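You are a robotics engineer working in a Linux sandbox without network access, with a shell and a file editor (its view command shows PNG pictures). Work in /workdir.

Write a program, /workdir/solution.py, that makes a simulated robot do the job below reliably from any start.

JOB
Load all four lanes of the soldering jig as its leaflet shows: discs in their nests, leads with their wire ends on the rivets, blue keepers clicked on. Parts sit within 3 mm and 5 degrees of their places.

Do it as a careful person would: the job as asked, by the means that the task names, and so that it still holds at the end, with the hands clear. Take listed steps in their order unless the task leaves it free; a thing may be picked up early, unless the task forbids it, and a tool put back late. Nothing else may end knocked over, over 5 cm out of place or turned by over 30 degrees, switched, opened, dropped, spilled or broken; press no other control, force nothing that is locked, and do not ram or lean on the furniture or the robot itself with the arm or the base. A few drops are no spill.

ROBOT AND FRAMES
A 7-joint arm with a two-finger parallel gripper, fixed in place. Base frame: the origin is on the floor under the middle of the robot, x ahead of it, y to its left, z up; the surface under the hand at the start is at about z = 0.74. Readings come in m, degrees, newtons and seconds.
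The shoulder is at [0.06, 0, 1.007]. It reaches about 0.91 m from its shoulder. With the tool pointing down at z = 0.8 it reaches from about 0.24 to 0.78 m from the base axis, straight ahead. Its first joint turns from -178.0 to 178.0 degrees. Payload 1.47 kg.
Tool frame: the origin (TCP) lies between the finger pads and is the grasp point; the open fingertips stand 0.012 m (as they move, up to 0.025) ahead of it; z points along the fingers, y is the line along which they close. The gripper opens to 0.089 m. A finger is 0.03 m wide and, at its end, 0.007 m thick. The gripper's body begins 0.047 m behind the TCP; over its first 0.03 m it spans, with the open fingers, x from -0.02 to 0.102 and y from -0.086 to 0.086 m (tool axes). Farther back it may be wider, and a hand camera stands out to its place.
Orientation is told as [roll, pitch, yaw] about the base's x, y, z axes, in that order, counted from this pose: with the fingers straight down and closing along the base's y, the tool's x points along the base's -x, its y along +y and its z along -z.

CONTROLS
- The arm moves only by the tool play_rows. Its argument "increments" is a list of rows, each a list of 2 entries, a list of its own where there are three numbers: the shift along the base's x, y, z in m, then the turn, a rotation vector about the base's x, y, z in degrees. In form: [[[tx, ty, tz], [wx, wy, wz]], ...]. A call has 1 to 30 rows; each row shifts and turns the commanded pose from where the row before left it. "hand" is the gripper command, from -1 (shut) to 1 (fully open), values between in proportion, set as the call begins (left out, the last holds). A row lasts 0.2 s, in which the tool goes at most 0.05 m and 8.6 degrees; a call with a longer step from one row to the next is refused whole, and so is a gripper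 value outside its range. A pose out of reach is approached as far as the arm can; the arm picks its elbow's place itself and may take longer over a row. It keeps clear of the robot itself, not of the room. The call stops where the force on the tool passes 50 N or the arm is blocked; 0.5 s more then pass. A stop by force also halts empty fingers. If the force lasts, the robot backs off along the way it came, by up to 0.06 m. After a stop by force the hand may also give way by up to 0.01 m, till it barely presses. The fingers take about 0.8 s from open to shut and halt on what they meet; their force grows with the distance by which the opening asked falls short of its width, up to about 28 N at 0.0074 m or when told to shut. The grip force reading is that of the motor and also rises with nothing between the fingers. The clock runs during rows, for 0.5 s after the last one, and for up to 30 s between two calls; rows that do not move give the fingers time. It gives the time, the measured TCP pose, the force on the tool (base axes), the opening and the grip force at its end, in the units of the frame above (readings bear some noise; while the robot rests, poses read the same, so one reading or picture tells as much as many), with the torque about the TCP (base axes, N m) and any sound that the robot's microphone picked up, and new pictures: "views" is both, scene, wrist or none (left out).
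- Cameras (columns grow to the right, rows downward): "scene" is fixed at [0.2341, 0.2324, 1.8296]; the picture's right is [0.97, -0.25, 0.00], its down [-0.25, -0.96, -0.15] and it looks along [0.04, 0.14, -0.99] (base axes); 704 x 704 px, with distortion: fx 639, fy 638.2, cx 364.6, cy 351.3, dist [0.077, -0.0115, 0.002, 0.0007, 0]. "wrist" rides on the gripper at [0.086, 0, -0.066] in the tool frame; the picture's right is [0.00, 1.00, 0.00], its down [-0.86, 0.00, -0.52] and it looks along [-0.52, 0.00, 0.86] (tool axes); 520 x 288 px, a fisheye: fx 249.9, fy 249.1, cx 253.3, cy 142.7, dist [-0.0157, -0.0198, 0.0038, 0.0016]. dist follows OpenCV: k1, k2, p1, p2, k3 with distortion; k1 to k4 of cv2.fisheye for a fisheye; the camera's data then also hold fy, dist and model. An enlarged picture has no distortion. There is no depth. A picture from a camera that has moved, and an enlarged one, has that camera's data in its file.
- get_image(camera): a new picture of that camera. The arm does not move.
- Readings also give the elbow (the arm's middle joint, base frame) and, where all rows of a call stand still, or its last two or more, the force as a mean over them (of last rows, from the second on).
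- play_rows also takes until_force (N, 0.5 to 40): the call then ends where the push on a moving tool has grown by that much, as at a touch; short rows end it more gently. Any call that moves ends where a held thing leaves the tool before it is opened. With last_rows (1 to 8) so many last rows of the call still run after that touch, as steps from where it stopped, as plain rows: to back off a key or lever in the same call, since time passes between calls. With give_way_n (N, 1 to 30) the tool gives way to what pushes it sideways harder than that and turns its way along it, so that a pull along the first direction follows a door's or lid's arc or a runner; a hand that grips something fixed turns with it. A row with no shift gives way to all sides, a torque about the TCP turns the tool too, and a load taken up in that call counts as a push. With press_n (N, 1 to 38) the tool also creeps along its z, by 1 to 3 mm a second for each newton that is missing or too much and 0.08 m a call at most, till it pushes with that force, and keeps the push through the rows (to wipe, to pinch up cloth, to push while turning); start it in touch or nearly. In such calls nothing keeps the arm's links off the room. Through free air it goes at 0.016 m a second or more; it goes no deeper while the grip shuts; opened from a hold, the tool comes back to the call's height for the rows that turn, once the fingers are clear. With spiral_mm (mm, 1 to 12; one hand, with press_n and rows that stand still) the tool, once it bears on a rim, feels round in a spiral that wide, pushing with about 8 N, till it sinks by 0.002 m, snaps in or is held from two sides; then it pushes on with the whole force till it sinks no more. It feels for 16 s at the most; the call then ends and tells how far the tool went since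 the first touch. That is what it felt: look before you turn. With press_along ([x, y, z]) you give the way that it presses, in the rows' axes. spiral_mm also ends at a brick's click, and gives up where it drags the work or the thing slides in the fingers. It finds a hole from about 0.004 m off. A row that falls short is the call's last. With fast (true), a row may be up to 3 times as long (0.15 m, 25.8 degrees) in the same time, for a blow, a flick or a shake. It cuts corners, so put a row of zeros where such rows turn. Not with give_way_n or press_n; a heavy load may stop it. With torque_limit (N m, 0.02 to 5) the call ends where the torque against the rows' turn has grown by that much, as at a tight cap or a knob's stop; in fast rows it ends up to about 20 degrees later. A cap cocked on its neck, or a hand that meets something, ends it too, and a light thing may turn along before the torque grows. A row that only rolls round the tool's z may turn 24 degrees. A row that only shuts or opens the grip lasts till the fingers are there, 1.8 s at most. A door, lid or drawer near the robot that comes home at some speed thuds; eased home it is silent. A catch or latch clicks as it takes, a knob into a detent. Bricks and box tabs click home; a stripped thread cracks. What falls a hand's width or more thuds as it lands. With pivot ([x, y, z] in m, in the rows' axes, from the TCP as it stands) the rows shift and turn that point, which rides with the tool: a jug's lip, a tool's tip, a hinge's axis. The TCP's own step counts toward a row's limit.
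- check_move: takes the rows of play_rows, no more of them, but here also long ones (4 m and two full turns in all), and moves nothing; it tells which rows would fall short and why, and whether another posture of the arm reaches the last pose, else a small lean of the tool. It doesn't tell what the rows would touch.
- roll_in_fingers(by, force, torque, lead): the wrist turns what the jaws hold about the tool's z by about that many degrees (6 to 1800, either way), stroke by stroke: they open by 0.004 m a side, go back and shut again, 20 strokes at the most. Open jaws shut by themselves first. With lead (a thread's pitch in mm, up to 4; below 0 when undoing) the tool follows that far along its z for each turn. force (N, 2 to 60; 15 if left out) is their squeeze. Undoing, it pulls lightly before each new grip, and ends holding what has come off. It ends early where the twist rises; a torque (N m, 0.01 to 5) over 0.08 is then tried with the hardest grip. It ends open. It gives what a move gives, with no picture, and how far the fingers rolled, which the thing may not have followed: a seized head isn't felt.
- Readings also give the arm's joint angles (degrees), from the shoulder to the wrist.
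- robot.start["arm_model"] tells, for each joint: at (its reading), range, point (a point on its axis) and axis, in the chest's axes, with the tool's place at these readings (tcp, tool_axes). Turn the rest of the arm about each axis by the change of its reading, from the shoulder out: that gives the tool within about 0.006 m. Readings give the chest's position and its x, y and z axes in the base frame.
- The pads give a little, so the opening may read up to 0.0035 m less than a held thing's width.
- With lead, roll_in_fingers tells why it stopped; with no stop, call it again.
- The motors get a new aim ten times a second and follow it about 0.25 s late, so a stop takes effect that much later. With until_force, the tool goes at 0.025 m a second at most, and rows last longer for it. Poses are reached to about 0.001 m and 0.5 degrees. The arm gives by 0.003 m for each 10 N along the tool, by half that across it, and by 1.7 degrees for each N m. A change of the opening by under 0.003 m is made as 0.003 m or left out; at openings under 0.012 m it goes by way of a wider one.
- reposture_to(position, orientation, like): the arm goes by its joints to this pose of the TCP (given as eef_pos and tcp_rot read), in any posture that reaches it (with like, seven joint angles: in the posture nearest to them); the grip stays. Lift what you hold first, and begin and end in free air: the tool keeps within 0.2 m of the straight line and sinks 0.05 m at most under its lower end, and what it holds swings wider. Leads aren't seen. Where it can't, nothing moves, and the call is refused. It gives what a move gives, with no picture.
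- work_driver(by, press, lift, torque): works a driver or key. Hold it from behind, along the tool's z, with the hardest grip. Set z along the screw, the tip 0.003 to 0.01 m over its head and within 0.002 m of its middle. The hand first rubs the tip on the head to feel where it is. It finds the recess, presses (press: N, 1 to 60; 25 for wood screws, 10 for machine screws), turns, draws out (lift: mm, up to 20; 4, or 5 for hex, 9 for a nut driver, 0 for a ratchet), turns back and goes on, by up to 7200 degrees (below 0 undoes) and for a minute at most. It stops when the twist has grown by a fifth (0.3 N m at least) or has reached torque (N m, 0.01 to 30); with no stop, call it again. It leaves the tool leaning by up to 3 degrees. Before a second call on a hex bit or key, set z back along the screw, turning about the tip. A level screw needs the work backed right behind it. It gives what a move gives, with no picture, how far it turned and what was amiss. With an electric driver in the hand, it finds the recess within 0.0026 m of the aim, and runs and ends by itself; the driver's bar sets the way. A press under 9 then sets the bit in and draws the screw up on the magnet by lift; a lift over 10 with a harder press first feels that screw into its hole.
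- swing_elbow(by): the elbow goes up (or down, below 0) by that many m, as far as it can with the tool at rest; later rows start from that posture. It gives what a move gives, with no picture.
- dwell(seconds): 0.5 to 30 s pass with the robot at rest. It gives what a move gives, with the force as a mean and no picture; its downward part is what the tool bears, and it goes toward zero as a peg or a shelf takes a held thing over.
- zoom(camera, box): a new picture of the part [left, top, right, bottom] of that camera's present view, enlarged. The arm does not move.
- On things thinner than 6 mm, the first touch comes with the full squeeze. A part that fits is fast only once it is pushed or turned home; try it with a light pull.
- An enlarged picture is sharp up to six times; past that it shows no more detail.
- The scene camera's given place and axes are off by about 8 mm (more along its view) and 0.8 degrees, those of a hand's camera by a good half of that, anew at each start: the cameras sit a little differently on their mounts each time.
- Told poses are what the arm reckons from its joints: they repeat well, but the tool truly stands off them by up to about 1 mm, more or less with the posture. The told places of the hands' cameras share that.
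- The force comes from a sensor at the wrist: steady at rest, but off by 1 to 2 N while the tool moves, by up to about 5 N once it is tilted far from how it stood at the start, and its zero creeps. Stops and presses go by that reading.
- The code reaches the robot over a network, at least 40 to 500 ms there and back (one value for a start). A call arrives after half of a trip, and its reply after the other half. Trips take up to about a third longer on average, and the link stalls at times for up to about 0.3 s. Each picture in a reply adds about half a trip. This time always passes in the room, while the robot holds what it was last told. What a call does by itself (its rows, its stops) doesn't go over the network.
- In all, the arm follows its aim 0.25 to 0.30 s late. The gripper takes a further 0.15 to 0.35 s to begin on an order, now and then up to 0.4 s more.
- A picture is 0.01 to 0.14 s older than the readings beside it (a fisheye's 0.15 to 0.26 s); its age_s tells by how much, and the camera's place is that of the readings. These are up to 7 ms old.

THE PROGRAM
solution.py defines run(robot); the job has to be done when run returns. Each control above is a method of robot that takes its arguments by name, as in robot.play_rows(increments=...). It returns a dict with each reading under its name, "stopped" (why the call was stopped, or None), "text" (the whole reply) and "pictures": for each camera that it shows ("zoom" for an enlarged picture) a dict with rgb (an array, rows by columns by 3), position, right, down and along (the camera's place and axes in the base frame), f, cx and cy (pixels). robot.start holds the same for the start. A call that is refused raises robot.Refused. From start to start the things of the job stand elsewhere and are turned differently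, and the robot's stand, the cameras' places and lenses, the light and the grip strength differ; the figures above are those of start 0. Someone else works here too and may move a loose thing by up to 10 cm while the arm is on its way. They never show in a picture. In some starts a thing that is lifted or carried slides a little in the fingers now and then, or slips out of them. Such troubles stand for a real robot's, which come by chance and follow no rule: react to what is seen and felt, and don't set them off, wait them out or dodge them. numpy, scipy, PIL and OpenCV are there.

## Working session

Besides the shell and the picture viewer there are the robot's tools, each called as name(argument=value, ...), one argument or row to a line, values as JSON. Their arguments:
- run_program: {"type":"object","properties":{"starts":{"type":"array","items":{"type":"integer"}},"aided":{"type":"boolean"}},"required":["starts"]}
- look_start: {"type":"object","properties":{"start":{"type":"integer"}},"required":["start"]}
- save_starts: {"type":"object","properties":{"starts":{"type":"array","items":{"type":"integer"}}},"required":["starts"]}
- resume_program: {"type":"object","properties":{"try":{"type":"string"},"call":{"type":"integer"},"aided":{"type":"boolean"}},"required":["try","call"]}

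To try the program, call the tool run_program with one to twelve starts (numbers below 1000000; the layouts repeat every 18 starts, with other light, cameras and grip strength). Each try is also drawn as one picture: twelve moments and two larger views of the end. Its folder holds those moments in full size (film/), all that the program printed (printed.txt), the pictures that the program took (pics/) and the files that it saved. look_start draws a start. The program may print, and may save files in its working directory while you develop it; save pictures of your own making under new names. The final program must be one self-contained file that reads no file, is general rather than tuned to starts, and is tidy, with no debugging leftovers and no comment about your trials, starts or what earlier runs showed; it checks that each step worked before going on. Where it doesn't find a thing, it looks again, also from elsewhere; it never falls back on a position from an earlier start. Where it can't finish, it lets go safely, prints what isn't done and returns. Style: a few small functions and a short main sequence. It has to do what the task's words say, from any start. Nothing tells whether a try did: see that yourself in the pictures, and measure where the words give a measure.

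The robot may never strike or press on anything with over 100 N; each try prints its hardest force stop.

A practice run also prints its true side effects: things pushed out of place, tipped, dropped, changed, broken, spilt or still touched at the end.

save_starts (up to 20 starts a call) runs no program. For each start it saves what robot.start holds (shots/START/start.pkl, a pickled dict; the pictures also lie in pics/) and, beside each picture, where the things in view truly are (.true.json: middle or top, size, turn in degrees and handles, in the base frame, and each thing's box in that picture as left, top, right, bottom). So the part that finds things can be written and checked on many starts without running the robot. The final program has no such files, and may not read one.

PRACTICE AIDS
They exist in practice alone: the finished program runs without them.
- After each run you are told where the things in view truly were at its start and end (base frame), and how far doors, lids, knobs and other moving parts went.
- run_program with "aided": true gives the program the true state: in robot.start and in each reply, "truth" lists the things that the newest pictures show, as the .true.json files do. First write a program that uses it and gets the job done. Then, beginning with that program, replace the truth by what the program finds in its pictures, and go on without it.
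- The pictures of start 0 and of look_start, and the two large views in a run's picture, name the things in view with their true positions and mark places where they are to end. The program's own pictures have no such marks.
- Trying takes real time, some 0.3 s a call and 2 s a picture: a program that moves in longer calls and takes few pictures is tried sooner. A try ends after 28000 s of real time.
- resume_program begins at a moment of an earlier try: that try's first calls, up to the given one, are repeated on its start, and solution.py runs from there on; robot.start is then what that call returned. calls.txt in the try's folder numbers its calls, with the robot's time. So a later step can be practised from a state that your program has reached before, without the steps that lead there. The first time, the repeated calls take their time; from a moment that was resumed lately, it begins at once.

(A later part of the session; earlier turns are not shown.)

View /workdir/dev/a.png

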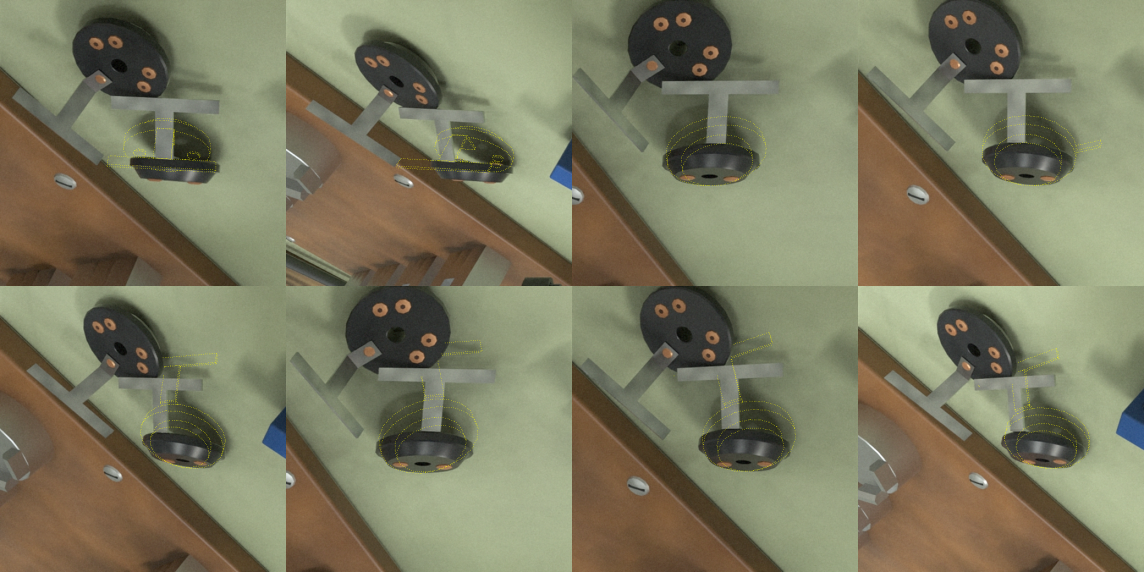

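```bash
cd /workdir; ls; wc -l src/*; cat src/1_*.py src/2_*.py
```

```text
__pycache__
dev
pics
runs
shots
solution.py
src
start0
  180 src/1_geometry.py
   88 src/2_things.py
  238 src/3_vision.py
  182 src/4_arm.py
  125 src/5_kinds.py
  214 src/6_bench.py
  122 src/7_plan.py
  195 src/8_main.py
 1344 total
"""Load the four lanes of the soldering jig: first the discs, then the leads, then the keepers.

Lengths are in millimetres, angles in degrees, and poses are 4x4 matrices in the base frame.
Everything is found with the wrist camera by fitting solid models of the things to its pictures.
"""
from collections import Counter
from contextlib import suppress
from dataclasses import dataclass, field
from functools import cached_property, lru_cache
from itertools import accumulate, islice, product

import cv2
import numpy as np
from numpy.linalg import inv, norm
from scipy.optimize import least_squares
from scipy.spatial import ConvexHull
from scipy.spatial.transform import Rotation

RANDOM = np.random.default_rng(0)


class Trouble(Exception):
    """A step did not work out."""


# ---------------------------------------------------------------- geometry

def frame(axes, origin):
    pose = np.zeros(np.shape(axes)[:-2] + (4, 4))
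    pose[..., :3, :3], pose[..., :3, 3], pose[..., 3, 3] = axes, origin, 1
    return pose


def shift(x=0.0, y=0.0, z=0.0):
    return frame(np.eye(3), (x, y, z))


def screw(turn_vector, origin=(0, 0, 0)):
    return frame(Rotation.from_rotvec(turn_vector, degrees=True).as_matrix(), origin)


def turn(axis, angle):
    return screw(np.eye(3)["xyz".index(axis)] * angle)


def turn_vector(pose):
    return Rotation.from_matrix(pose[:3, :3]).as_rotvec(degrees=True)


def between(start, end, share):
    change = inv(start) @ end
    return start @ screw(share * turn_vector(change), share * change[:3, 3])


def apart(one, other):
    """The distance and the angle between two poses."""
    return norm((one - other)[:3, 3]), norm(turn_vector(inv(one) @ other))


def place(pose, points):
    """The points carried by a pose, or by each of a stack of poses."""
    moved = np.asarray(points) @ np.swapaxes(pose[..., :3, :3], -1, -2)
    return moved + (pose[:3, 3] if pose.ndim == 2 else pose[..., None, :3, 3])


def unit(vectors):
    return vectors / np.maximum(norm(vectors, axis=-1, keepdims=True), 1e-9)


def bearing(vector):
    return np.degrees(np.arctan2(vector[1], vector[0]))


def wrap(angle):
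    return (angle + 180) % 360 - 180


def tilt(direction):
    return np.degrees(np.arctan2(norm(direction[:2]), direction[2]))


def level(pose, point=(0, 0, 0)):
    """An upright frame at a point of the pose, turned as the pose is when seen from above."""
    heading = bearing(pose[:3, 0]) if abs(pose[2, 0]) < 0.7 else bearing(pose[:3, 1]) - 90
    return shift(*place(pose, point)) @ turn("z", heading)


def upright_turn(direction):
    """The shortest turn that brings a direction to the vertical."""
    return unit(np.cross(direction, (0, 0, 1)) + (1e-9, 0, 0)) * tilt(direction)


def spread_out(reach, step):
    """Evenly spaced values from -reach to reach, the small ones first."""
    return sorted(np.arange(-(reach // step), reach // step + 1) * step, key=abs)


def box(xs, ys, zs):
    return np.array(list(product(xs, ys, zs)), float)


def drum(x, y, rings, sides=20):
    """An upright solid of revolution through (radius, height) rings."""
    angles = np.arange(sides) * 2 * np.pi / sides
    return np.array([(x + r * np.cos(a), y + r * np.sin(a), z) for r, z in rings for a in angles])


def rod(start, end, radius, sides=8):
    along = np.subtract(end, start)
    across = unit(np.cross((0, 0, 1), along))
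    pose = frame(np.c_[across, np.cross(unit(along), across), unit(along)], start)
    return place(pose, drum(0, 0, [(radius, 0), (radius, norm(along))], sides))


def mirrored(*solids):
    return [points * (1, side, 1) for points in solids for side in (1, -1)]


class Shape:
    """A union of convex solids, given as (tint, list of point sets) groups."""

    def __init__(self, *groups, grain=2.0):
        self.grain = grain
        self.hulls = [ConvexHull(points) for _, solids in groups for points in solids]
        self.tints = np.array([tint for tint, solids in groups for _ in solids], np.float32)
        self.corners = np.vstack([hull.points for hull in self.hulls])
        self.middle = (self.corners.min(0) + self.corners.max(0)) / 2
        self.centres = np.array([(hull.min_bound + hull.max_bound) / 2 for hull in self.hulls])
        self.radii = np.array([norm(hull.max_bound - hull.min_bound) / 2 for hull in self.hulls])
        planes = [np.unique(hull.equations.round(5), axis=0) for hull in self.hulls]
        self.planes = np.array([np.resize(p, (max(map(len, planes)), 4)) for p in planes])
        edges = [(k, hull.points[np.delete(hull.simplices[a], i)], hull.equations[[a, b], :3])
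                 for k, hull in enumerate(self.hulls) for (a, i), b in np.ndenumerate(hull.neighbors)
                 if a < b and hull.equations[a, :3] @ hull.equations[b, :3] < 0.9999]
        self.owners, self.ends, self.faces = map(np.array, zip(*edges))
        self.sharp = (self.faces[:, 0] * self.faces[:, 1]).sum(1) < 0.8

    @cached_property
    def cloud(self):
        """Points all over the surface, about one grain apart."""
        patches = []
        for a, b, c in np.vstack([hull.points[hull.simplices] for hull in self.hulls]):
            u, v = np.meshgrid(*(np.linspace(0, 1, int(1.5 * norm(p - a) / self.grain) + 2) for p in (b, c)))
            patches.append((a + u[..., None] * (b - a) + v[..., None] * (c - a))[u + v <= 1])
        points = np.vstack(patches)
        _, first = np.unique(np.round(points / self.grain) @ (1e8, 1e4, 1), return_index=True)
        return np.vstack([self.corners, points[first]])

    def hides(self, points, eye, owners=None):
        """Which of the points are out of the eye's sight, the solids they lie on aside."""
        rays, offsets = unit(eye - points), self.centres - eye
        near = (offsets ** 2).sum(1) - (rays @ offsets.T) ** 2 < self.radii ** 2
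        if owners is not None:
            near[np.arange(len(points)), owners] = False
        which, solid = np.nonzero(near)
        planes = self.planes[solid]
        height = np.einsum("pfc,pc->pf", planes[..., :3], points[which]) + planes[..., 3] + 0.05
        climb = np.einsum("pfc,pc->pf", planes[..., :3], rays[which])
        crossing = -height / np.where(abs(climb) < 1e-9, 1e-9, climb)
        enter = np.where(climb <= -1e-9, crossing, 0).max(1, initial=0)
        leave = np.where(climb > -1e-9, crossing, np.inf).min(1, initial=np.inf)
        blocked = enter < np.minimum(leave, norm(eye - points[which], axis=1))
        return np.isin(np.arange(len(points)), which[blocked])

    def outline(self, eye, spacing):
        """Points on the edges that face the eye, `spacing` radians apart: (points, outward, owners, on rim)."""
        facing = np.einsum("efc,ec->ef", self.faces, eye - self.ends[:, 0]) > 0
        rim = facing[:, 0] != facing[:, 1]
        edges = np.flatnonzero(rim | facing.all(1) & self.sharp)
        across = np.cross(unit(self.ends[edges, 0] - eye), unit(self.ends[edges, 1] - eye))
        lengths = norm(across, axis=1)
        marks = np.arange(spacing / 2, lengths.sum(), spacing)
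        index = np.searchsorted(lengths.cumsum(), marks)
        share = ((lengths.cumsum()[index] - marks) / lengths[index])[:, None]
        edges, across = edges[index], unit(across[index])
        points = self.ends[edges, 0] * share + self.ends[edges, 1] * (1 - share)
        outward = across * np.where((across * self.faces[edges].sum(1)).sum(1) < 0, -1, 1)[:, None]
        return points, outward, self.owners[edges], rim[edges]


# ---------------------------------------------------------------- the things

# A tint tells how a solid stands out from what is around it, in log brightness, redness and blueness.
PLAIN, BLACK, BLUE, RED = (0, 0, 0), (-2, 0, 0.5), (0, -0.7, 1.4), (0, 2, 0)
BROWN, COPPER, STEEL, GREY = (0, 3, 0), (2, 2, 0), (0, -1.5, 3), (-1.5, -1.2, 1.4)

LANES = (78, 26, -26, -78)
PLATE_TOP = 10
KNOB_TOP = 20.8
RED_WIRE = ((210, 1.8, 0), (238, 5.2, 0), (256, 7.5, 0), (266.3, 8, 0)), ((0, 2.7, 0), (-8, 2.7, 0), (-17.8, 8.55, 0))


def notch(xs, inner, outer, floor, top, bevel=(2.5, 3.55)):
    """Two bevelled cheeks and the floor between them."""
    cheek = np.vstack([box(xs, (inner, outer), (8, top - bevel[1])), box(xs, (inner + bevel[0], outer), (top,))])
    return mirrored(cheek) + [box(xs, (-inner, inner), (8, floor))]


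def jig_shape():
    """Origin on the table under the middle of the saddles, x towards the nests."""
    guide = np.vstack([box((13.2, 16.9), (-5, 5), (22, 26.4)), box((14.8, 16.9), (-5, 5), (28,))])
    lane = [drum(85, 0, [(17, 10), (17, 22)]), box((-227, -215), (-15, 15), (10, 26.5)),
            *(place(shift(85) @ turn("z", angle), guide) for angle in (42, -42, 138, -138)),
            *notch((98.6, 102.8), 2.85, 6.25, 22, 34.8, (1.7, 2.35)), *notch((-7, 7), 5.05, 18, 25.5, 35),
            *notch((-182.2, -176), 5.4, 13, 25.4, 34), *notch((-192.8, -187.7), 5.4, 13, 25.4, 34),
            *mirrored(drum(0, 12.5, [(2, 35), (2, 43.9), (1, 45)], 12))]
    return Shape((BROWN, [box((-234.5, 112.6), (-111.8, 111.8), (0.2, PLATE_TOP - 0.2))]),
                 (STEEL, [points + (0, y, 0) for y in LANES for points in lane]))


def rest_shape():
    """Origin on the table under the middle, x along the leads; it has room for its ribs either way round."""
    ribs = [box((side * near, side * far), (-82, 82), (8, 28)) for side in (1, -1) for near, far in ((48, 58), (102, 115))]
    return Shape((BROWN, [box((-117.5, 117.5), (-85, 85), (0, 8))]), (PLAIN, ribs))


def disc_shape():
    """Origin in the middle of the underside, x towards the T."""
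    stem = shift(13.6, 0, 6.4) @ turn("y", 20.4)
    return Shape((BLACK, [drum(0, 0, [(12.8, 3), (12.8, 6)]), drum(0, 0, [(9, 0), (9, 3)])]),
                 (COPPER, mirrored(*(drum(x, y, [(1.85, 6), (1.85, 6.6)], 8) for x, y in ((-0.8, 8), (-5.7, 5.6))))),
                 ((1, 0, 0), [box((5.7, 13.6), (-2.35, 2.35), (6, 6.76))]),
                 ((0, 0, 3), [place(stem, box((-0.38, 0.38), (-2.35, 2.35), (0, 12.2))),
                              place(stem, box((-0.38, 0.38), (-14, 14), (12.2, 15.5)))]))


def lead_shape():
    """Origin in the grommet, x towards the wire ends, the red wire at +y."""
    def wire(*points):
        return [rod(a, b, 1.35) for a, b in zip(points, points[1:])]

    red = wire(*RED_WIRE[0]) + wire(*RED_WIRE[1])
    green = wire((210, 0.4, 1.6), (238, -2.9, 0), (261.4, -5.8, 0)) + wire((0, 0, 0), (-17.8, 0, 0))
    grommet = place(turn("y", 90), drum(0, 0, [(8.9, -2.25), (10.1, -0.9), (10.1, 0.9), (8.9, 2.25)]))
    return Shape((GREY, [rod((10, 0, 0), (210.4, 0, 0), 4.5, 16), rod((0, 0, 0), (10, 0, 0), 4.9, 16)]),
                 (BLACK, [grommet]), (RED, red), ((-1, -1, 0), green + [points * (1, -1, 1) for points in red]),
                 ((0, 0, 3), [rod((-17.8, y, 0), (-44.9, y, 0), 3.2, 12) for y in (-8.55, 0, 8.55)]))


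def keeper_shape():
    """Origin in the middle of the underside, z towards the knob, the holes along y."""
    return Shape((BLUE, [box((-6.9, 6.9), (-17.9, 17.9), (0.1, 8.9)), box((-6.75, 6.75), (-7.8, 7.8), (8.9, KNOB_TOP))]),
                 (PLAIN, mirrored(drum(0, 12.5, [(2.4, 0), (2.4, 9)], 12))))


def fingertip(opening):
    """How far the fingertips stand ahead of the TCP."""
    return np.sqrt(55 ** 2 - (opening / 2 - 9) ** 2) - 30


@lru_cache(maxsize=None)
def fingers(opening):
    half, tip = opening / 2, fingertip(opening)
    links = np.vstack([box((-15, 15), (half + 2, half + 17), (tip - 37,)),
                       box((-18, 18), (5, 56 + 0.35 * opening), (-50,))])
    return Shape((PLAIN, mirrored(box((-15, 15), (half, half + 7), (tip - 40, tip)), links,
                                  box((-7.5, 7.5), (half + 7, half + 13), (tip - 40, tip - 12)))), grain=4)


# The gripper's body, the box on its back, the camera and the wrist, all a little oversize.
HAND = Shape((PLAIN, [box((-39, 39), (-56, 56), (-150, -45)), box((-60, -33), (-30, 30), (-132, -84)),
                      box((39, 115), (-25, 25), (-115, -53)), drum(0, 0, [(52, -150), (52, -300)], 12)]), grain=10)
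JIG, REST = jig_shape(), rest_shape()
COLUMN = Shape((PLAIN, [drum(0, 0, [(95, 0), (95, 350)])]), grain=3)
# The leaflet is a tent, here with room to spare; its origin is the middle of its front foot, x away from the reader.
LEAFLET = Shape((PLAIN, [np.vstack([box((-2, 200), (-222, 222), (0,)), box((84, 110), (-222, 222), (280,))])]), grain=3)
```

```bash
cd /workdir; cat src/3_*.py src/4_*.py
```

```text
# ---------------------------------------------------------------- fitting models to pictures

def camera_pose(picture):
    axes = Rotation.from_matrix(np.c_[picture["right"], picture["down"], picture["along"]]).as_matrix()
    return frame(axes, 1000 * np.array(picture["position"]))


def sample(image, pixels):
    return cv2.remap(image, pixels.astype(np.float32), None, cv2.INTER_LINEAR, borderMode=cv2.BORDER_REPLICATE)


class View:
    """An enlarged wrist picture, with the pose of its camera and the (shape, pose) pairs that stand in the way."""

    def __init__(self, picture, tool, mount, opening):
        self.tool, self.camera = tool, tool @ mount
        self.focal, self.centre = picture["f"], np.array([picture["cx"], picture["cy"]])
        self.covers = [(fingers(round(opening)), tool)]
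        rgb = cv2.GaussianBlur(picture["rgb"].astype(np.float32), (0, 0), 1.0)
        red, green, blue = cv2.split(np.log(rgb + 6))
        self.colour = cv2.merge([(red + green + blue) / 3, red - green, blue - green])
        self.tone = np.sqrt(rgb / 255)

    @property
    def eye(self):
        return self.camera[:3, 3]

    def project(self, points):
        local = (points - self.eye) @ self.camera[:3, :3]
        return local[..., :2] / np.maximum(local[..., 2:], 1) * self.focal + self.centre

    def shows(self, points, covers=()):
        pixels = self.project(points)
        shown = ((pixels > 3) & (pixels < len(self.tone) - 4)).all(1)
        for shape, pose in (*self.covers, *covers):
            shown[shown] = ~shape.hides(place(inv(pose), points[shown]), place(inv(pose), self.eye))
        return shown

    def outline(self, shape, pose, count):
        """Roughly `count` points on those of the shape's edges that are in sight: (points, outward, tints)."""
        eye = place(inv(pose), self.eye)
        span = min(norm(np.ptp(shape.corners, axis=0)) / norm(eye - shape.middle), len(self.tone) / self.focal)
        points, outward, owners, rim = shape.outline(eye, 8 * span / count)
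        keep = self.shows(place(pose, points))
        keep[keep] = ~shape.hides(points[keep], eye, owners[keep])
        return place(pose, points[keep]), outward[keep] @ pose[:3, :3].T, (shape.tints[owners] * rim[:, None])[keep]

    def contrast(self, shape, poses, stride=1):
        """How well the colours step across the outline at each of its points, for each of a stack of like poses."""
        points, outward, tints = self.outline(shape, poses[0], 200)
        points, outward, tints = (values[tints.any(1)] for values in (points, outward, tints))
        if len(points) == 0:
            return np.zeros((len(poses), 0))
        step = self.project(points + stride * outward) - self.project(points)
        step += 1.2 * unit(step)
        pixels = self.project(place(poses @ inv(poses[0]), points))
        change = sample(self.colour, pixels - 0.5 * step) - sample(self.colour, pixels + step)
        return np.clip(np.einsum("npc,pc->np", change, tints), -0.5, 1)

    def edges(self, points, outward, reach):
        """For each point the way out to the likeliest edge within `reach`, its strength, and pixels per mm."""
        pixels = self.project(points)
        step = self.project(points + outward) - pixels
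        scale = norm(step, axis=1)
        width = int(np.clip(reach * np.median(scale), 2, 25))
        offsets = np.arange(-width - 2, width + 3)
        profile = sample(self.tone, pixels[:, None] + offsets[:, None] * unit(step)[:, None])
        slope = norm(profile[:, 2:] - profile[:, :-2], axis=2)
        trio, offsets = np.stack([slope[:, :-2], slope[:, 1:-1], slope[:, 2:]]), offsets[2:-2]
        merit = (trio.argmax(0) == 1) * np.sqrt(trio[1]) * np.exp(-1.5 * (offsets / width) ** 2)
        before, peak, after = trio[:, np.arange(len(points)), merit.argmax(1)]
        fraction = np.clip(0.5 * (before - after) / np.minimum(before - 2 * peak + after, -1e-6), -0.5, 0.5)
        strength = np.clip((peak - 0.02) / 0.06, 0, 1) * merit.any(1)
        return (offsets[merit.argmax(1)] + fraction) / scale, strength, scale


def likeness(shape, views, pose):
    """How much the views look like the shape at this pose: about 0 for not at all, up to 1."""
    steps = np.concatenate([view.contrast(shape, pose[None])[0] for view in views])
    return steps.sum() / max(len(steps), 20)


def search(shape, views, spot, posture, doubt, count, stride):
    """Try the shape in a posture at frames around an upright one; gives the best score, its frame and the posture.

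    `doubt` tells how far off the frame may be: three turns and three shifts; what rises or sinks does so along
    the first view's line of sight.
    """
    sight = place(inv(spot), views[0].eye)
    trials = RANDOM.normal(size=(count, 6)) * doubt
    trials[0] = 0
    trials[:, 2:5] += np.c_[-trials[:, 1] * sight[1], trials[:, 5:] * sight[:2]] / sight[2]
    spots = spot @ screw(trials[:, :3], trials[:, 3:])
    scores = sum(view.contrast(shape, spots @ posture, stride).sum(1) for view in views)
    return scores.max(), spots[scores.argmax()], posture


def refine(shape, views, guess, doubt, reaches=(2.5, 2, 1.5, 1, 0.7, 0.7)):
    """Pull the shape's edges onto those in the views; `doubt` holds three turns and three shifts, as in `level`."""
    origin = level(guess, shape.middle)
    change, pose, prior = np.zeros(6), guess, np.diag(1 / (np.square(doubt) + 1e-8))
    for reach in reaches:
        found = []
        for view in views:
            points, outward, _ = view.outline(shape, pose, 600)
            if len(points) > 10:
                lever, normal = place(inv(origin), points), outward @ origin[:3, :3]
                found.append((np.c_[np.radians(np.cross(lever, normal)), normal], *view.edges(points, outward, reach)))
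        if not found:
            break
        slopes, misses, strength, scale = map(np.concatenate, zip(*found))
        step = np.zeros(6)
        for _ in range(5):
            left = (misses - slopes @ step) / np.maximum(reach / 3, 0.6 / scale)
            weights = strength / (1 + left ** 2) ** 1.5 * np.minimum(scale, 5) ** 2 * 200 / len(misses)
            step = np.linalg.solve(slopes.T * weights @ slopes + prior, slopes.T * weights @ misses - prior @ change)
        change += step
        pose = origin @ screw(change[:3], change[3:]) @ inv(origin) @ guess
    return pose


STAGES = ((1, 1, 8), (0.7, 1, 4), (0.4, 1, 2), (0.2, 1, 1))
def fit(shape, views, spot, doubt, postures=(np.eye(4),)):
    """The pose that explains the views best, out of the postures at and around an upright frame."""
    best = [(0, spot, posture) for posture in postures]
    for spread, stride, kept in STAGES:
        count, reach = max(2000 // len(best), 150), spread * np.array(doubt)
        found = [search(shape, views, near, posture, reach, count, stride) for _, near, posture in best]
        best = sorted(found, key=lambda entry: -entry[0])[:kept]
    return refine(shape, views, best[0][1] @ best[0][2], doubt)


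# ---------------------------------------------------------------- the table from above

class Chart:
    """The table top from above, as layers of brightness and of kinds of colour."""
    CELL, SIZE = 2, 560

    def __init__(self, views, origin, covers=()):
        self.origin, self.eyes = origin, [view.eye for view in views]
        steps = (np.arange(self.SIZE) - self.SIZE // 2) * self.CELL
        self.points = place(origin, np.dstack([*np.meshgrid(steps, steps), np.zeros((self.SIZE, self.SIZE))]))
        colour, seen = np.zeros((self.SIZE, self.SIZE, 3), np.float32), np.zeros((self.SIZE, self.SIZE), bool)
        for view in views:
            shown = np.uint8(view.shows(self.points.reshape(-1, 3), covers)).reshape(seen.shape)
            fresh = (cv2.erode(shown, np.ones((11, 11))) > 0) & ~seen
            colour[fresh] = sample(view.colour, view.project(self.points))[fresh]
            seen |= fresh
        central = colour[seen & (norm(self.points - origin[:3, 3], axis=2) < 260)]
        counts, reds, blues = np.histogram2d(*central[:, 1:].T, bins=100, range=[(-1, 1), (-1, 1)])
        row, column = np.unravel_index(cv2.GaussianBlur(counts, (0, 0), 1).argmax(), counts.shape)
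        light, red, blue = cv2.split(colour - np.float32([central[:, 0].mean(), reds[row] + 0.01, blues[column] + 0.01]))
        table = seen & (abs(red) < 0.055) & (abs(blue) < 0.09) & (light > -0.3)
        broad = cv2.morphologyEx(np.uint8(table), cv2.MORPH_OPEN, np.ones((15, 15)))
        _, patches, sizes, _ = cv2.connectedComponentsWithStats(broad)
        broad *= sizes[patches, cv2.CC_STAT_AREA] > 1500
        self.top = seen & (cv2.fillConvexPoly(broad, cv2.convexHull(cv2.findNonZero(broad)), 1) > 0)
        plain = cv2.morphologyEx(light + (2 * red - blue) / 3, cv2.MORPH_OPEN, np.ones((5, 5)))  # reds without glints
        layers = dict(light=light, plain=plain, table=table, other=~table, red=np.clip(red - 0.3, 0, 0.5),
                      brown=(red > 0.2) & (blue > -0.6), grey=(blue > 0.09) & (abs(red - 0.03) < 0.17),
                      blue=(blue > 0.45) & (blue + red > 0.1) & (red < 0))
        self.layers = {name: np.float32(layer * self.top) for name, layer in layers.items()}

    def cells(self, points):
        return np.int32(np.round(place(inv(self.origin), points)[..., :2] / self.CELL) + self.SIZE // 2)

    def erase(self, shape, pose, names=("other", "red", "brown", "grey", "blue")):
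        """Blank out what a thing covers."""
        for eye, hull in product(self.eyes, shape.hulls):
            rays = place(pose, hull.points) - eye
            outline = cv2.convexHull(self.cells(eye + rays * (self.origin[2, 3] - eye[2]) / rays[:, 2:]))
            for name in names:
                cv2.polylines(cv2.fillConvexPoly(self.layers[name], outline, 0), [outline], True, 0, 2)

    def find(self, template, step, count=1, length=0):
        """The best places of a template, which scores above 0 by the layers' means over rectangles."""
        middle, size = (self.SIZE // 2,) * 2, (self.SIZE,) * 2
        best, angles = np.zeros(size, np.float32), np.zeros(size)
        for angle in range(0, 360, step):
            warp = cv2.getRotationMatrix2D(middle, angle, 1)
            turned = lru_cache(lambda name: cv2.warpAffine(self.layers[name], warp, size))

            def mean(name, x, y, long, wide):
                blurred = cv2.blur(turned(name), (long // self.CELL | 1, wide // self.CELL | 1))
                return np.roll(blurred, (-round(y / self.CELL), -round(x / self.CELL)), (0, 1))

            score = cv2.warpAffine(template(mean), warp, size, flags=cv2.INTER_LINEAR | cv2.WARP_INVERSE_MAP)
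            angles[score > best] = angle
            best = np.maximum(best, score)
        found = []
        while len(found) < count and best.max() > 0:
            cell = np.unravel_index(best.argmax(), size)
            found.append(frame(self.origin[:3, :3], self.points[cell]) @ turn("z", angles[cell]))
            ends = self.cells(place(found[-1], [(-length, 0, 0), (length, 0, 0)]))
            cv2.line(best, *ends.tolist(), 0, (20 if length else 40) // self.CELL)
        return found


def plate_score(mean, x, long, wide):
    """A brown rectangle with no brown just outside it."""
    outside = sum(mean("brown", x + side * (long + 10) / 2, 0, 8, wide) + mean("brown", x, side * (wide + 10) / 2, long, 8)
                  for side in (1, -1))
    return mean("brown", x, 0, long, wide) - outside / 8


def jig_score(mean):
    steel = mean("grey", 87, 0, 24, 180) + mean("grey", 0, 0, 12, 190) + mean("grey", -221, 0, 10, 180)
    return plate_score(mean, -61, 347, 224) + steel / 3 - 0.85


def rest_score(mean):
    return plate_score(mean, 0, 235, 170) - 0.45


def leaflet_score(mean):
    ends = mean("table", 0, 235, 20, 30) + mean("table", 0, -235, 20, 30)
    return np.minimum(mean("grey", 7, 0, 10, 420), mean("table", -9, 0, 10, 420) + 0.2) + ends / 6 - 0.9


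def lead_score(mean):
    """A grey line with the sleeves at one end and the red wire at the other, about the middle of the sheath."""
    line = mean("grey", 0, 0, 200, 4) - np.maximum(mean("grey", 0, 12, 200, 4), mean("grey", 0, -12, 200, 4))
    ends = mean("grey", -138, 0, 24, 20) - mean("grey", 140, 0, 40, 20) + 4 * mean("red", 140, 0, 40, 20)
    return np.minimum(line, 0.4 - 2 * mean("light", 0, 0, 200, 4)) + np.minimum(ends, 1) / 4 - 0.5


def disc_score(mean):
    """A grey spot that is darker than what is around it, or any spot with bare table around it."""
    around = [(19, 0), (-19, 0), (0, 19), (0, -19)]
    darker = np.median([mean("plain", x, y, 6, 6) for x, y in around], axis=0) - mean("plain", 0, 0, 18, 18)
    apart = mean("other", 0, 0, 18, 18) - np.median([mean("other", x, y, 6, 6) for x, y in around], axis=0)
    return np.maximum(np.minimum(darker, 2 * mean("grey", 0, 0, 18, 18)) - 0.2, 2 * apart - 1.2)


def keeper_score(mean):
    return mean("blue", 0, 0, 18, 18) - 0.5 * mean("blue", 0, 0, 60, 60) - 0.35


# ---------------------------------------------------------------- the arm

DOWN = turn("x", 180)  # the tool pointing down, its camera towards +x
FULL_OPENING = 89


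class Chain:
    """The arm's joints."""

    def __init__(self, start):
        model = start["arm_model"]
        chest = frame(np.transpose(start["chest axes"]), 1000 * np.array(start["chest position"]))
        self.zero, self.limits = np.array(model["at"]), np.array(model["range"], float)
        self.limits[[3, 4, 6]] = (42, 176), (-90, 90), (-165, 165)
        self.points = place(chest, 1000 * np.array(model["point"]))
        self.axes = unit(model["axis"] @ chest[:3, :3].T)
        axes = Rotation.from_matrix(np.transpose(model["tool_axes"])).as_matrix()
        self.tool = chest @ frame(axes, 1000 * np.array(model["tcp"]))
        self.foot = shift(*self.points[0, :2])

    def forward(self, joints):
        """The tool's pose, and how it shifts and turns with each degree of each joint."""
        spins = Rotation.from_rotvec(self.axes * (joints - self.zero)[:, None], degrees=True).as_matrix()
        links = np.array(list(accumulate((frame(s, p - s @ p) for s, p in zip(spins, self.points)), np.matmul)))
        tool, axes = links[-1] @ self.tool, np.einsum("jab,jb->ja", links[:, :3, :3], self.axes)
        levers = tool[:3, 3] - place(links, self.points[:, None])[:, 0]
        return tool, np.c_[np.radians(np.cross(axes, levers)), axes].T

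    def solve(self, pose, joints=None, slack=0):
        """Joint angles for a pose, near the given ones or else comfortable with the elbow up; None if there are none."""
        limits = self.limits + (slack, -slack)
        azimuth, *_, twist = self.polar(pose)
        weights, free = np.repeat([1, 5], 3), joints is not None
        joints = joints if free else np.array([azimuth, 15, 0, 85, 0, 60, -twist])
        for _ in range(25):
            tool, slopes = self.forward(joints)
            miss = weights * np.r_[(pose - tool)[:3, 3], turn_vector(pose @ inv(tool))]
            if norm(miss) < 0.5:
                return joints if free or abs(joints[2]) < 30 - slack else None
            slopes = weights[:, None] * slopes * (joints[:, None] != limits).all(1)
            step = slopes.T @ np.linalg.solve(slopes @ slopes.T + 0.02 * np.eye(6), miss)
            joints = joints + step * min(1, 25 / abs(step).max())
            joints = joints if free else np.clip(joints, *limits.T)
        return None

    def sweep(self, first, last):
        """The tool's poses as the joints go evenly from the first angles to the last."""
        return [self.forward(joints)[0] for joints in np.linspace(first, last, int(norm(last - first) / 7) + 2)[1:]]

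    def polar(self, pose):
        """A pose as azimuth, radius, height, two angles of lean, and twist about the tool's axis."""
        position = pose[:3, 3] - self.foot[:3, 3]
        turned = turn("z", -bearing(position)) @ pose @ DOWN
        lean = -upright_turn(turned[:3, 2])
        twist = bearing((screw(-lean) @ turned)[:3, 0])
        return np.array([bearing(position), norm(position[:2]), position[2], *lean[:2], twist])

    def unpolar(self, values):
        azimuth, radius, height, *lean, twist = values
        return self.foot @ turn("z", azimuth) @ screw((*lean, 0), (radius, 0, height)) @ turn("z", twist) @ DOWN


class Arm:
    """The robot with its gripper and wrist camera; `load` is the part in the fingers, and `hold` its pose there."""

    def __init__(self, robot):
        self.robot, self.reading, self.chain = robot, robot.start, Chain(robot.start)
        self.aim, self.load, self.hold = self.pose, None, None
        self.lens = robot.start["pictures"]["wrist"]
        self.mount = self.told_mount = inv(self.pose) @ camera_pose(self.lens)

    @property
    def pose(self):
        axes = Rotation.from_euler("xyz", self.reading["tcp_rot"], degrees=True).as_matrix()
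        return frame(axes, 1000 * np.array(self.reading["eef_pos"])) @ turn("y", 180)

    @property
    def opening(self):
        return 1000 * self.reading["width"]

    def arrived(self, aim, reading, feeling=False):
        """Take in the reply to a move; tells whether the tool got to its aim. Only a move that feels may be stopped."""
        self.reading = reading
        there = not reading["stopped"] and max(apart(aim, self.pose)) < 3.5
        self.aim = between(aim, self.pose, 0.5) if there else self.pose
        if self.load and self.opening < 5:
            lost, self.load = self.load, None
            raise Trouble(f"the {lost.kind.name} slipped out of the fingers")
        if reading["stopped"] and not feeling:
            raise Trouble(f"the arm was stopped ({reading['stopped']})")
        return there

    def follow(self, poses, step=45, **options):
        """Go straight from pose to pose, `step` at most in a row; a repeated pose is a short rest."""
        way = []
        for start, end in zip([self.aim, *poses], poses):
            count = int(max(np.divide(apart(start, end), (step, 8)))) + 1
            way += [between(start, end, (k + 1) / count) for k in range(count)]
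        feeling = "until_force" in options or "press_n" in options
        for stretch in (way[first:first + 30] for first in range(0, len(way), 30)):
            rows = [[((end - start)[:3, 3] / 1000).tolist(), turn_vector(end @ inv(start)).tolist()]
                    for start, end in zip([self.aim, *stretch], stretch)]
            if not self.arrived(stretch[-1], self.robot.play_rows(increments=rows, **options), feeling):
                return False
        return True

    def go(self, poses, step=45):
        if not self.follow(poses, step):
            raise Trouble("the arm fell short of its aim")

    def wait(self, count=1, **options):
        self.follow([self.aim] * count, **options)

    def grip(self, opening):
        self.wait(hand=float(np.clip(2 * opening / FULL_OPENING - 1, -1, 1)))

    def reposture(self, pose):
        """Go by the joints to a pose, in a comfortable posture; tells whether the tool got there."""
        angles = Rotation.from_matrix((pose @ turn("y", 180))[:3, :3]).as_euler("xyz", degrees=True)
        try:
            reading = self.robot.reposture_to(position=(pose[:3, 3] / 1000).tolist(), orientation=angles.tolist(),
                                              like=self.chain.solve(pose).tolist())
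        except self.robot.Refused:
            return False
        return self.arrived(pose, reading)

    def facing(self, target, axes, distance, below=0):
        """The pose with these axes in which the camera sees the target so far away, so many degrees below its axis."""
        sight = place(self.mount @ turn("x", -below), (0, 0, distance))
        return shift(*target) @ axes @ shift(*-sight)

    def zoom(self, left, top, side):
        picture = self.robot.zoom(camera="wrist", box=[left, top, left + side, top + side])["pictures"]["zoom"]
        return View(picture, camera_pose(picture) @ inv(self.told_mount), self.mount, self.opening)

    def look(self, points):
        """An enlarged picture that takes in the points, as far as the camera can."""
        local, size = place(inv(self.pose @ self.mount), points), np.array(self.lens["rgb"].shape[1::-1])
        angles = np.arctan2(norm(local[:, :2], axis=1), local[:, 2])[:, None]
        pixels = np.clip(self.lens["f"] * angles * unit(local[:, :2]) + (self.lens["cx"], self.lens["cy"]), 0, size)
        side = int(np.clip(np.ptp(pixels, axis=0).max(), 90, size[1]))
        corner = np.clip((pixels.min(0) + pixels.max(0) - side) / 2, 0, size - side)
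        return self.zoom(*corner.astype(int).tolist(), side)

    def body(self):
        """Points all over the hand and what it holds, in the tool's frame."""
        held = [place(self.hold, self.load.kind.shape.cloud[::4])] if self.load else []
        return np.vstack([HAND.cloud, fingers(round(self.opening)).cloud, *held])

    def route(self, goal, terrain):
        """A free way up, across and down to the goal, as legs of poses: a low one, or else one drawn in or higher."""
        chain, body, ends = self.chain, self.body(), (self.aim, goal)
        if chain.solve(goal) is None:
            return None
        for height, radius in product((64, 85, 120, 320), (2000, 560, 490, 420)):
            high = [shift(z=max(terrain.table + height - place(pose, body)[:, 2].min(), 0)) @ pose for pose in ends]
            polars = [chain.polar(pose) for pose in high]
            corners = [chain.unpolar([a, radius, *rest]) for a, r, *rest in polars if r > radius] + high[1:]
            joints = [chain.solve(high[0], np.array(self.reading["joint angles"])), *map(chain.solve, corners)]
            if all(angles is not None for angles in joints):
                legs = [chain.sweep(a, b)[:-1] + [corner] for a, b, corner in zip(joints, joints[1:], corners)]
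                if all(terrain.gap(place(pose, body)) > 2 for leg in legs for pose in leg):
                    return [high[:1], *legs]
        return None

    def travel(self, goal, terrain, gently=False):
        """Go to the goal by the joints, which keeps the posture comfortable, or gently by rows where they get there."""
        legs = self.route(goal, terrain)
        if not legs:
            raise Trouble("there is no free way for the arm")
        if gently:
            if not self.follow(legs[0] + sum(legs, []) + legs[-1][-1:] + [goal] * 3):
                self.travel(goal, terrain)
            return
        if max(apart(self.aim, legs[0][0])) > 1:
            self.follow(legs[0])
        for leg in legs[1:]:
            if not self.reposture(leg[-1]):
                self.go(leg)
        self.go([goal] * 3)
```

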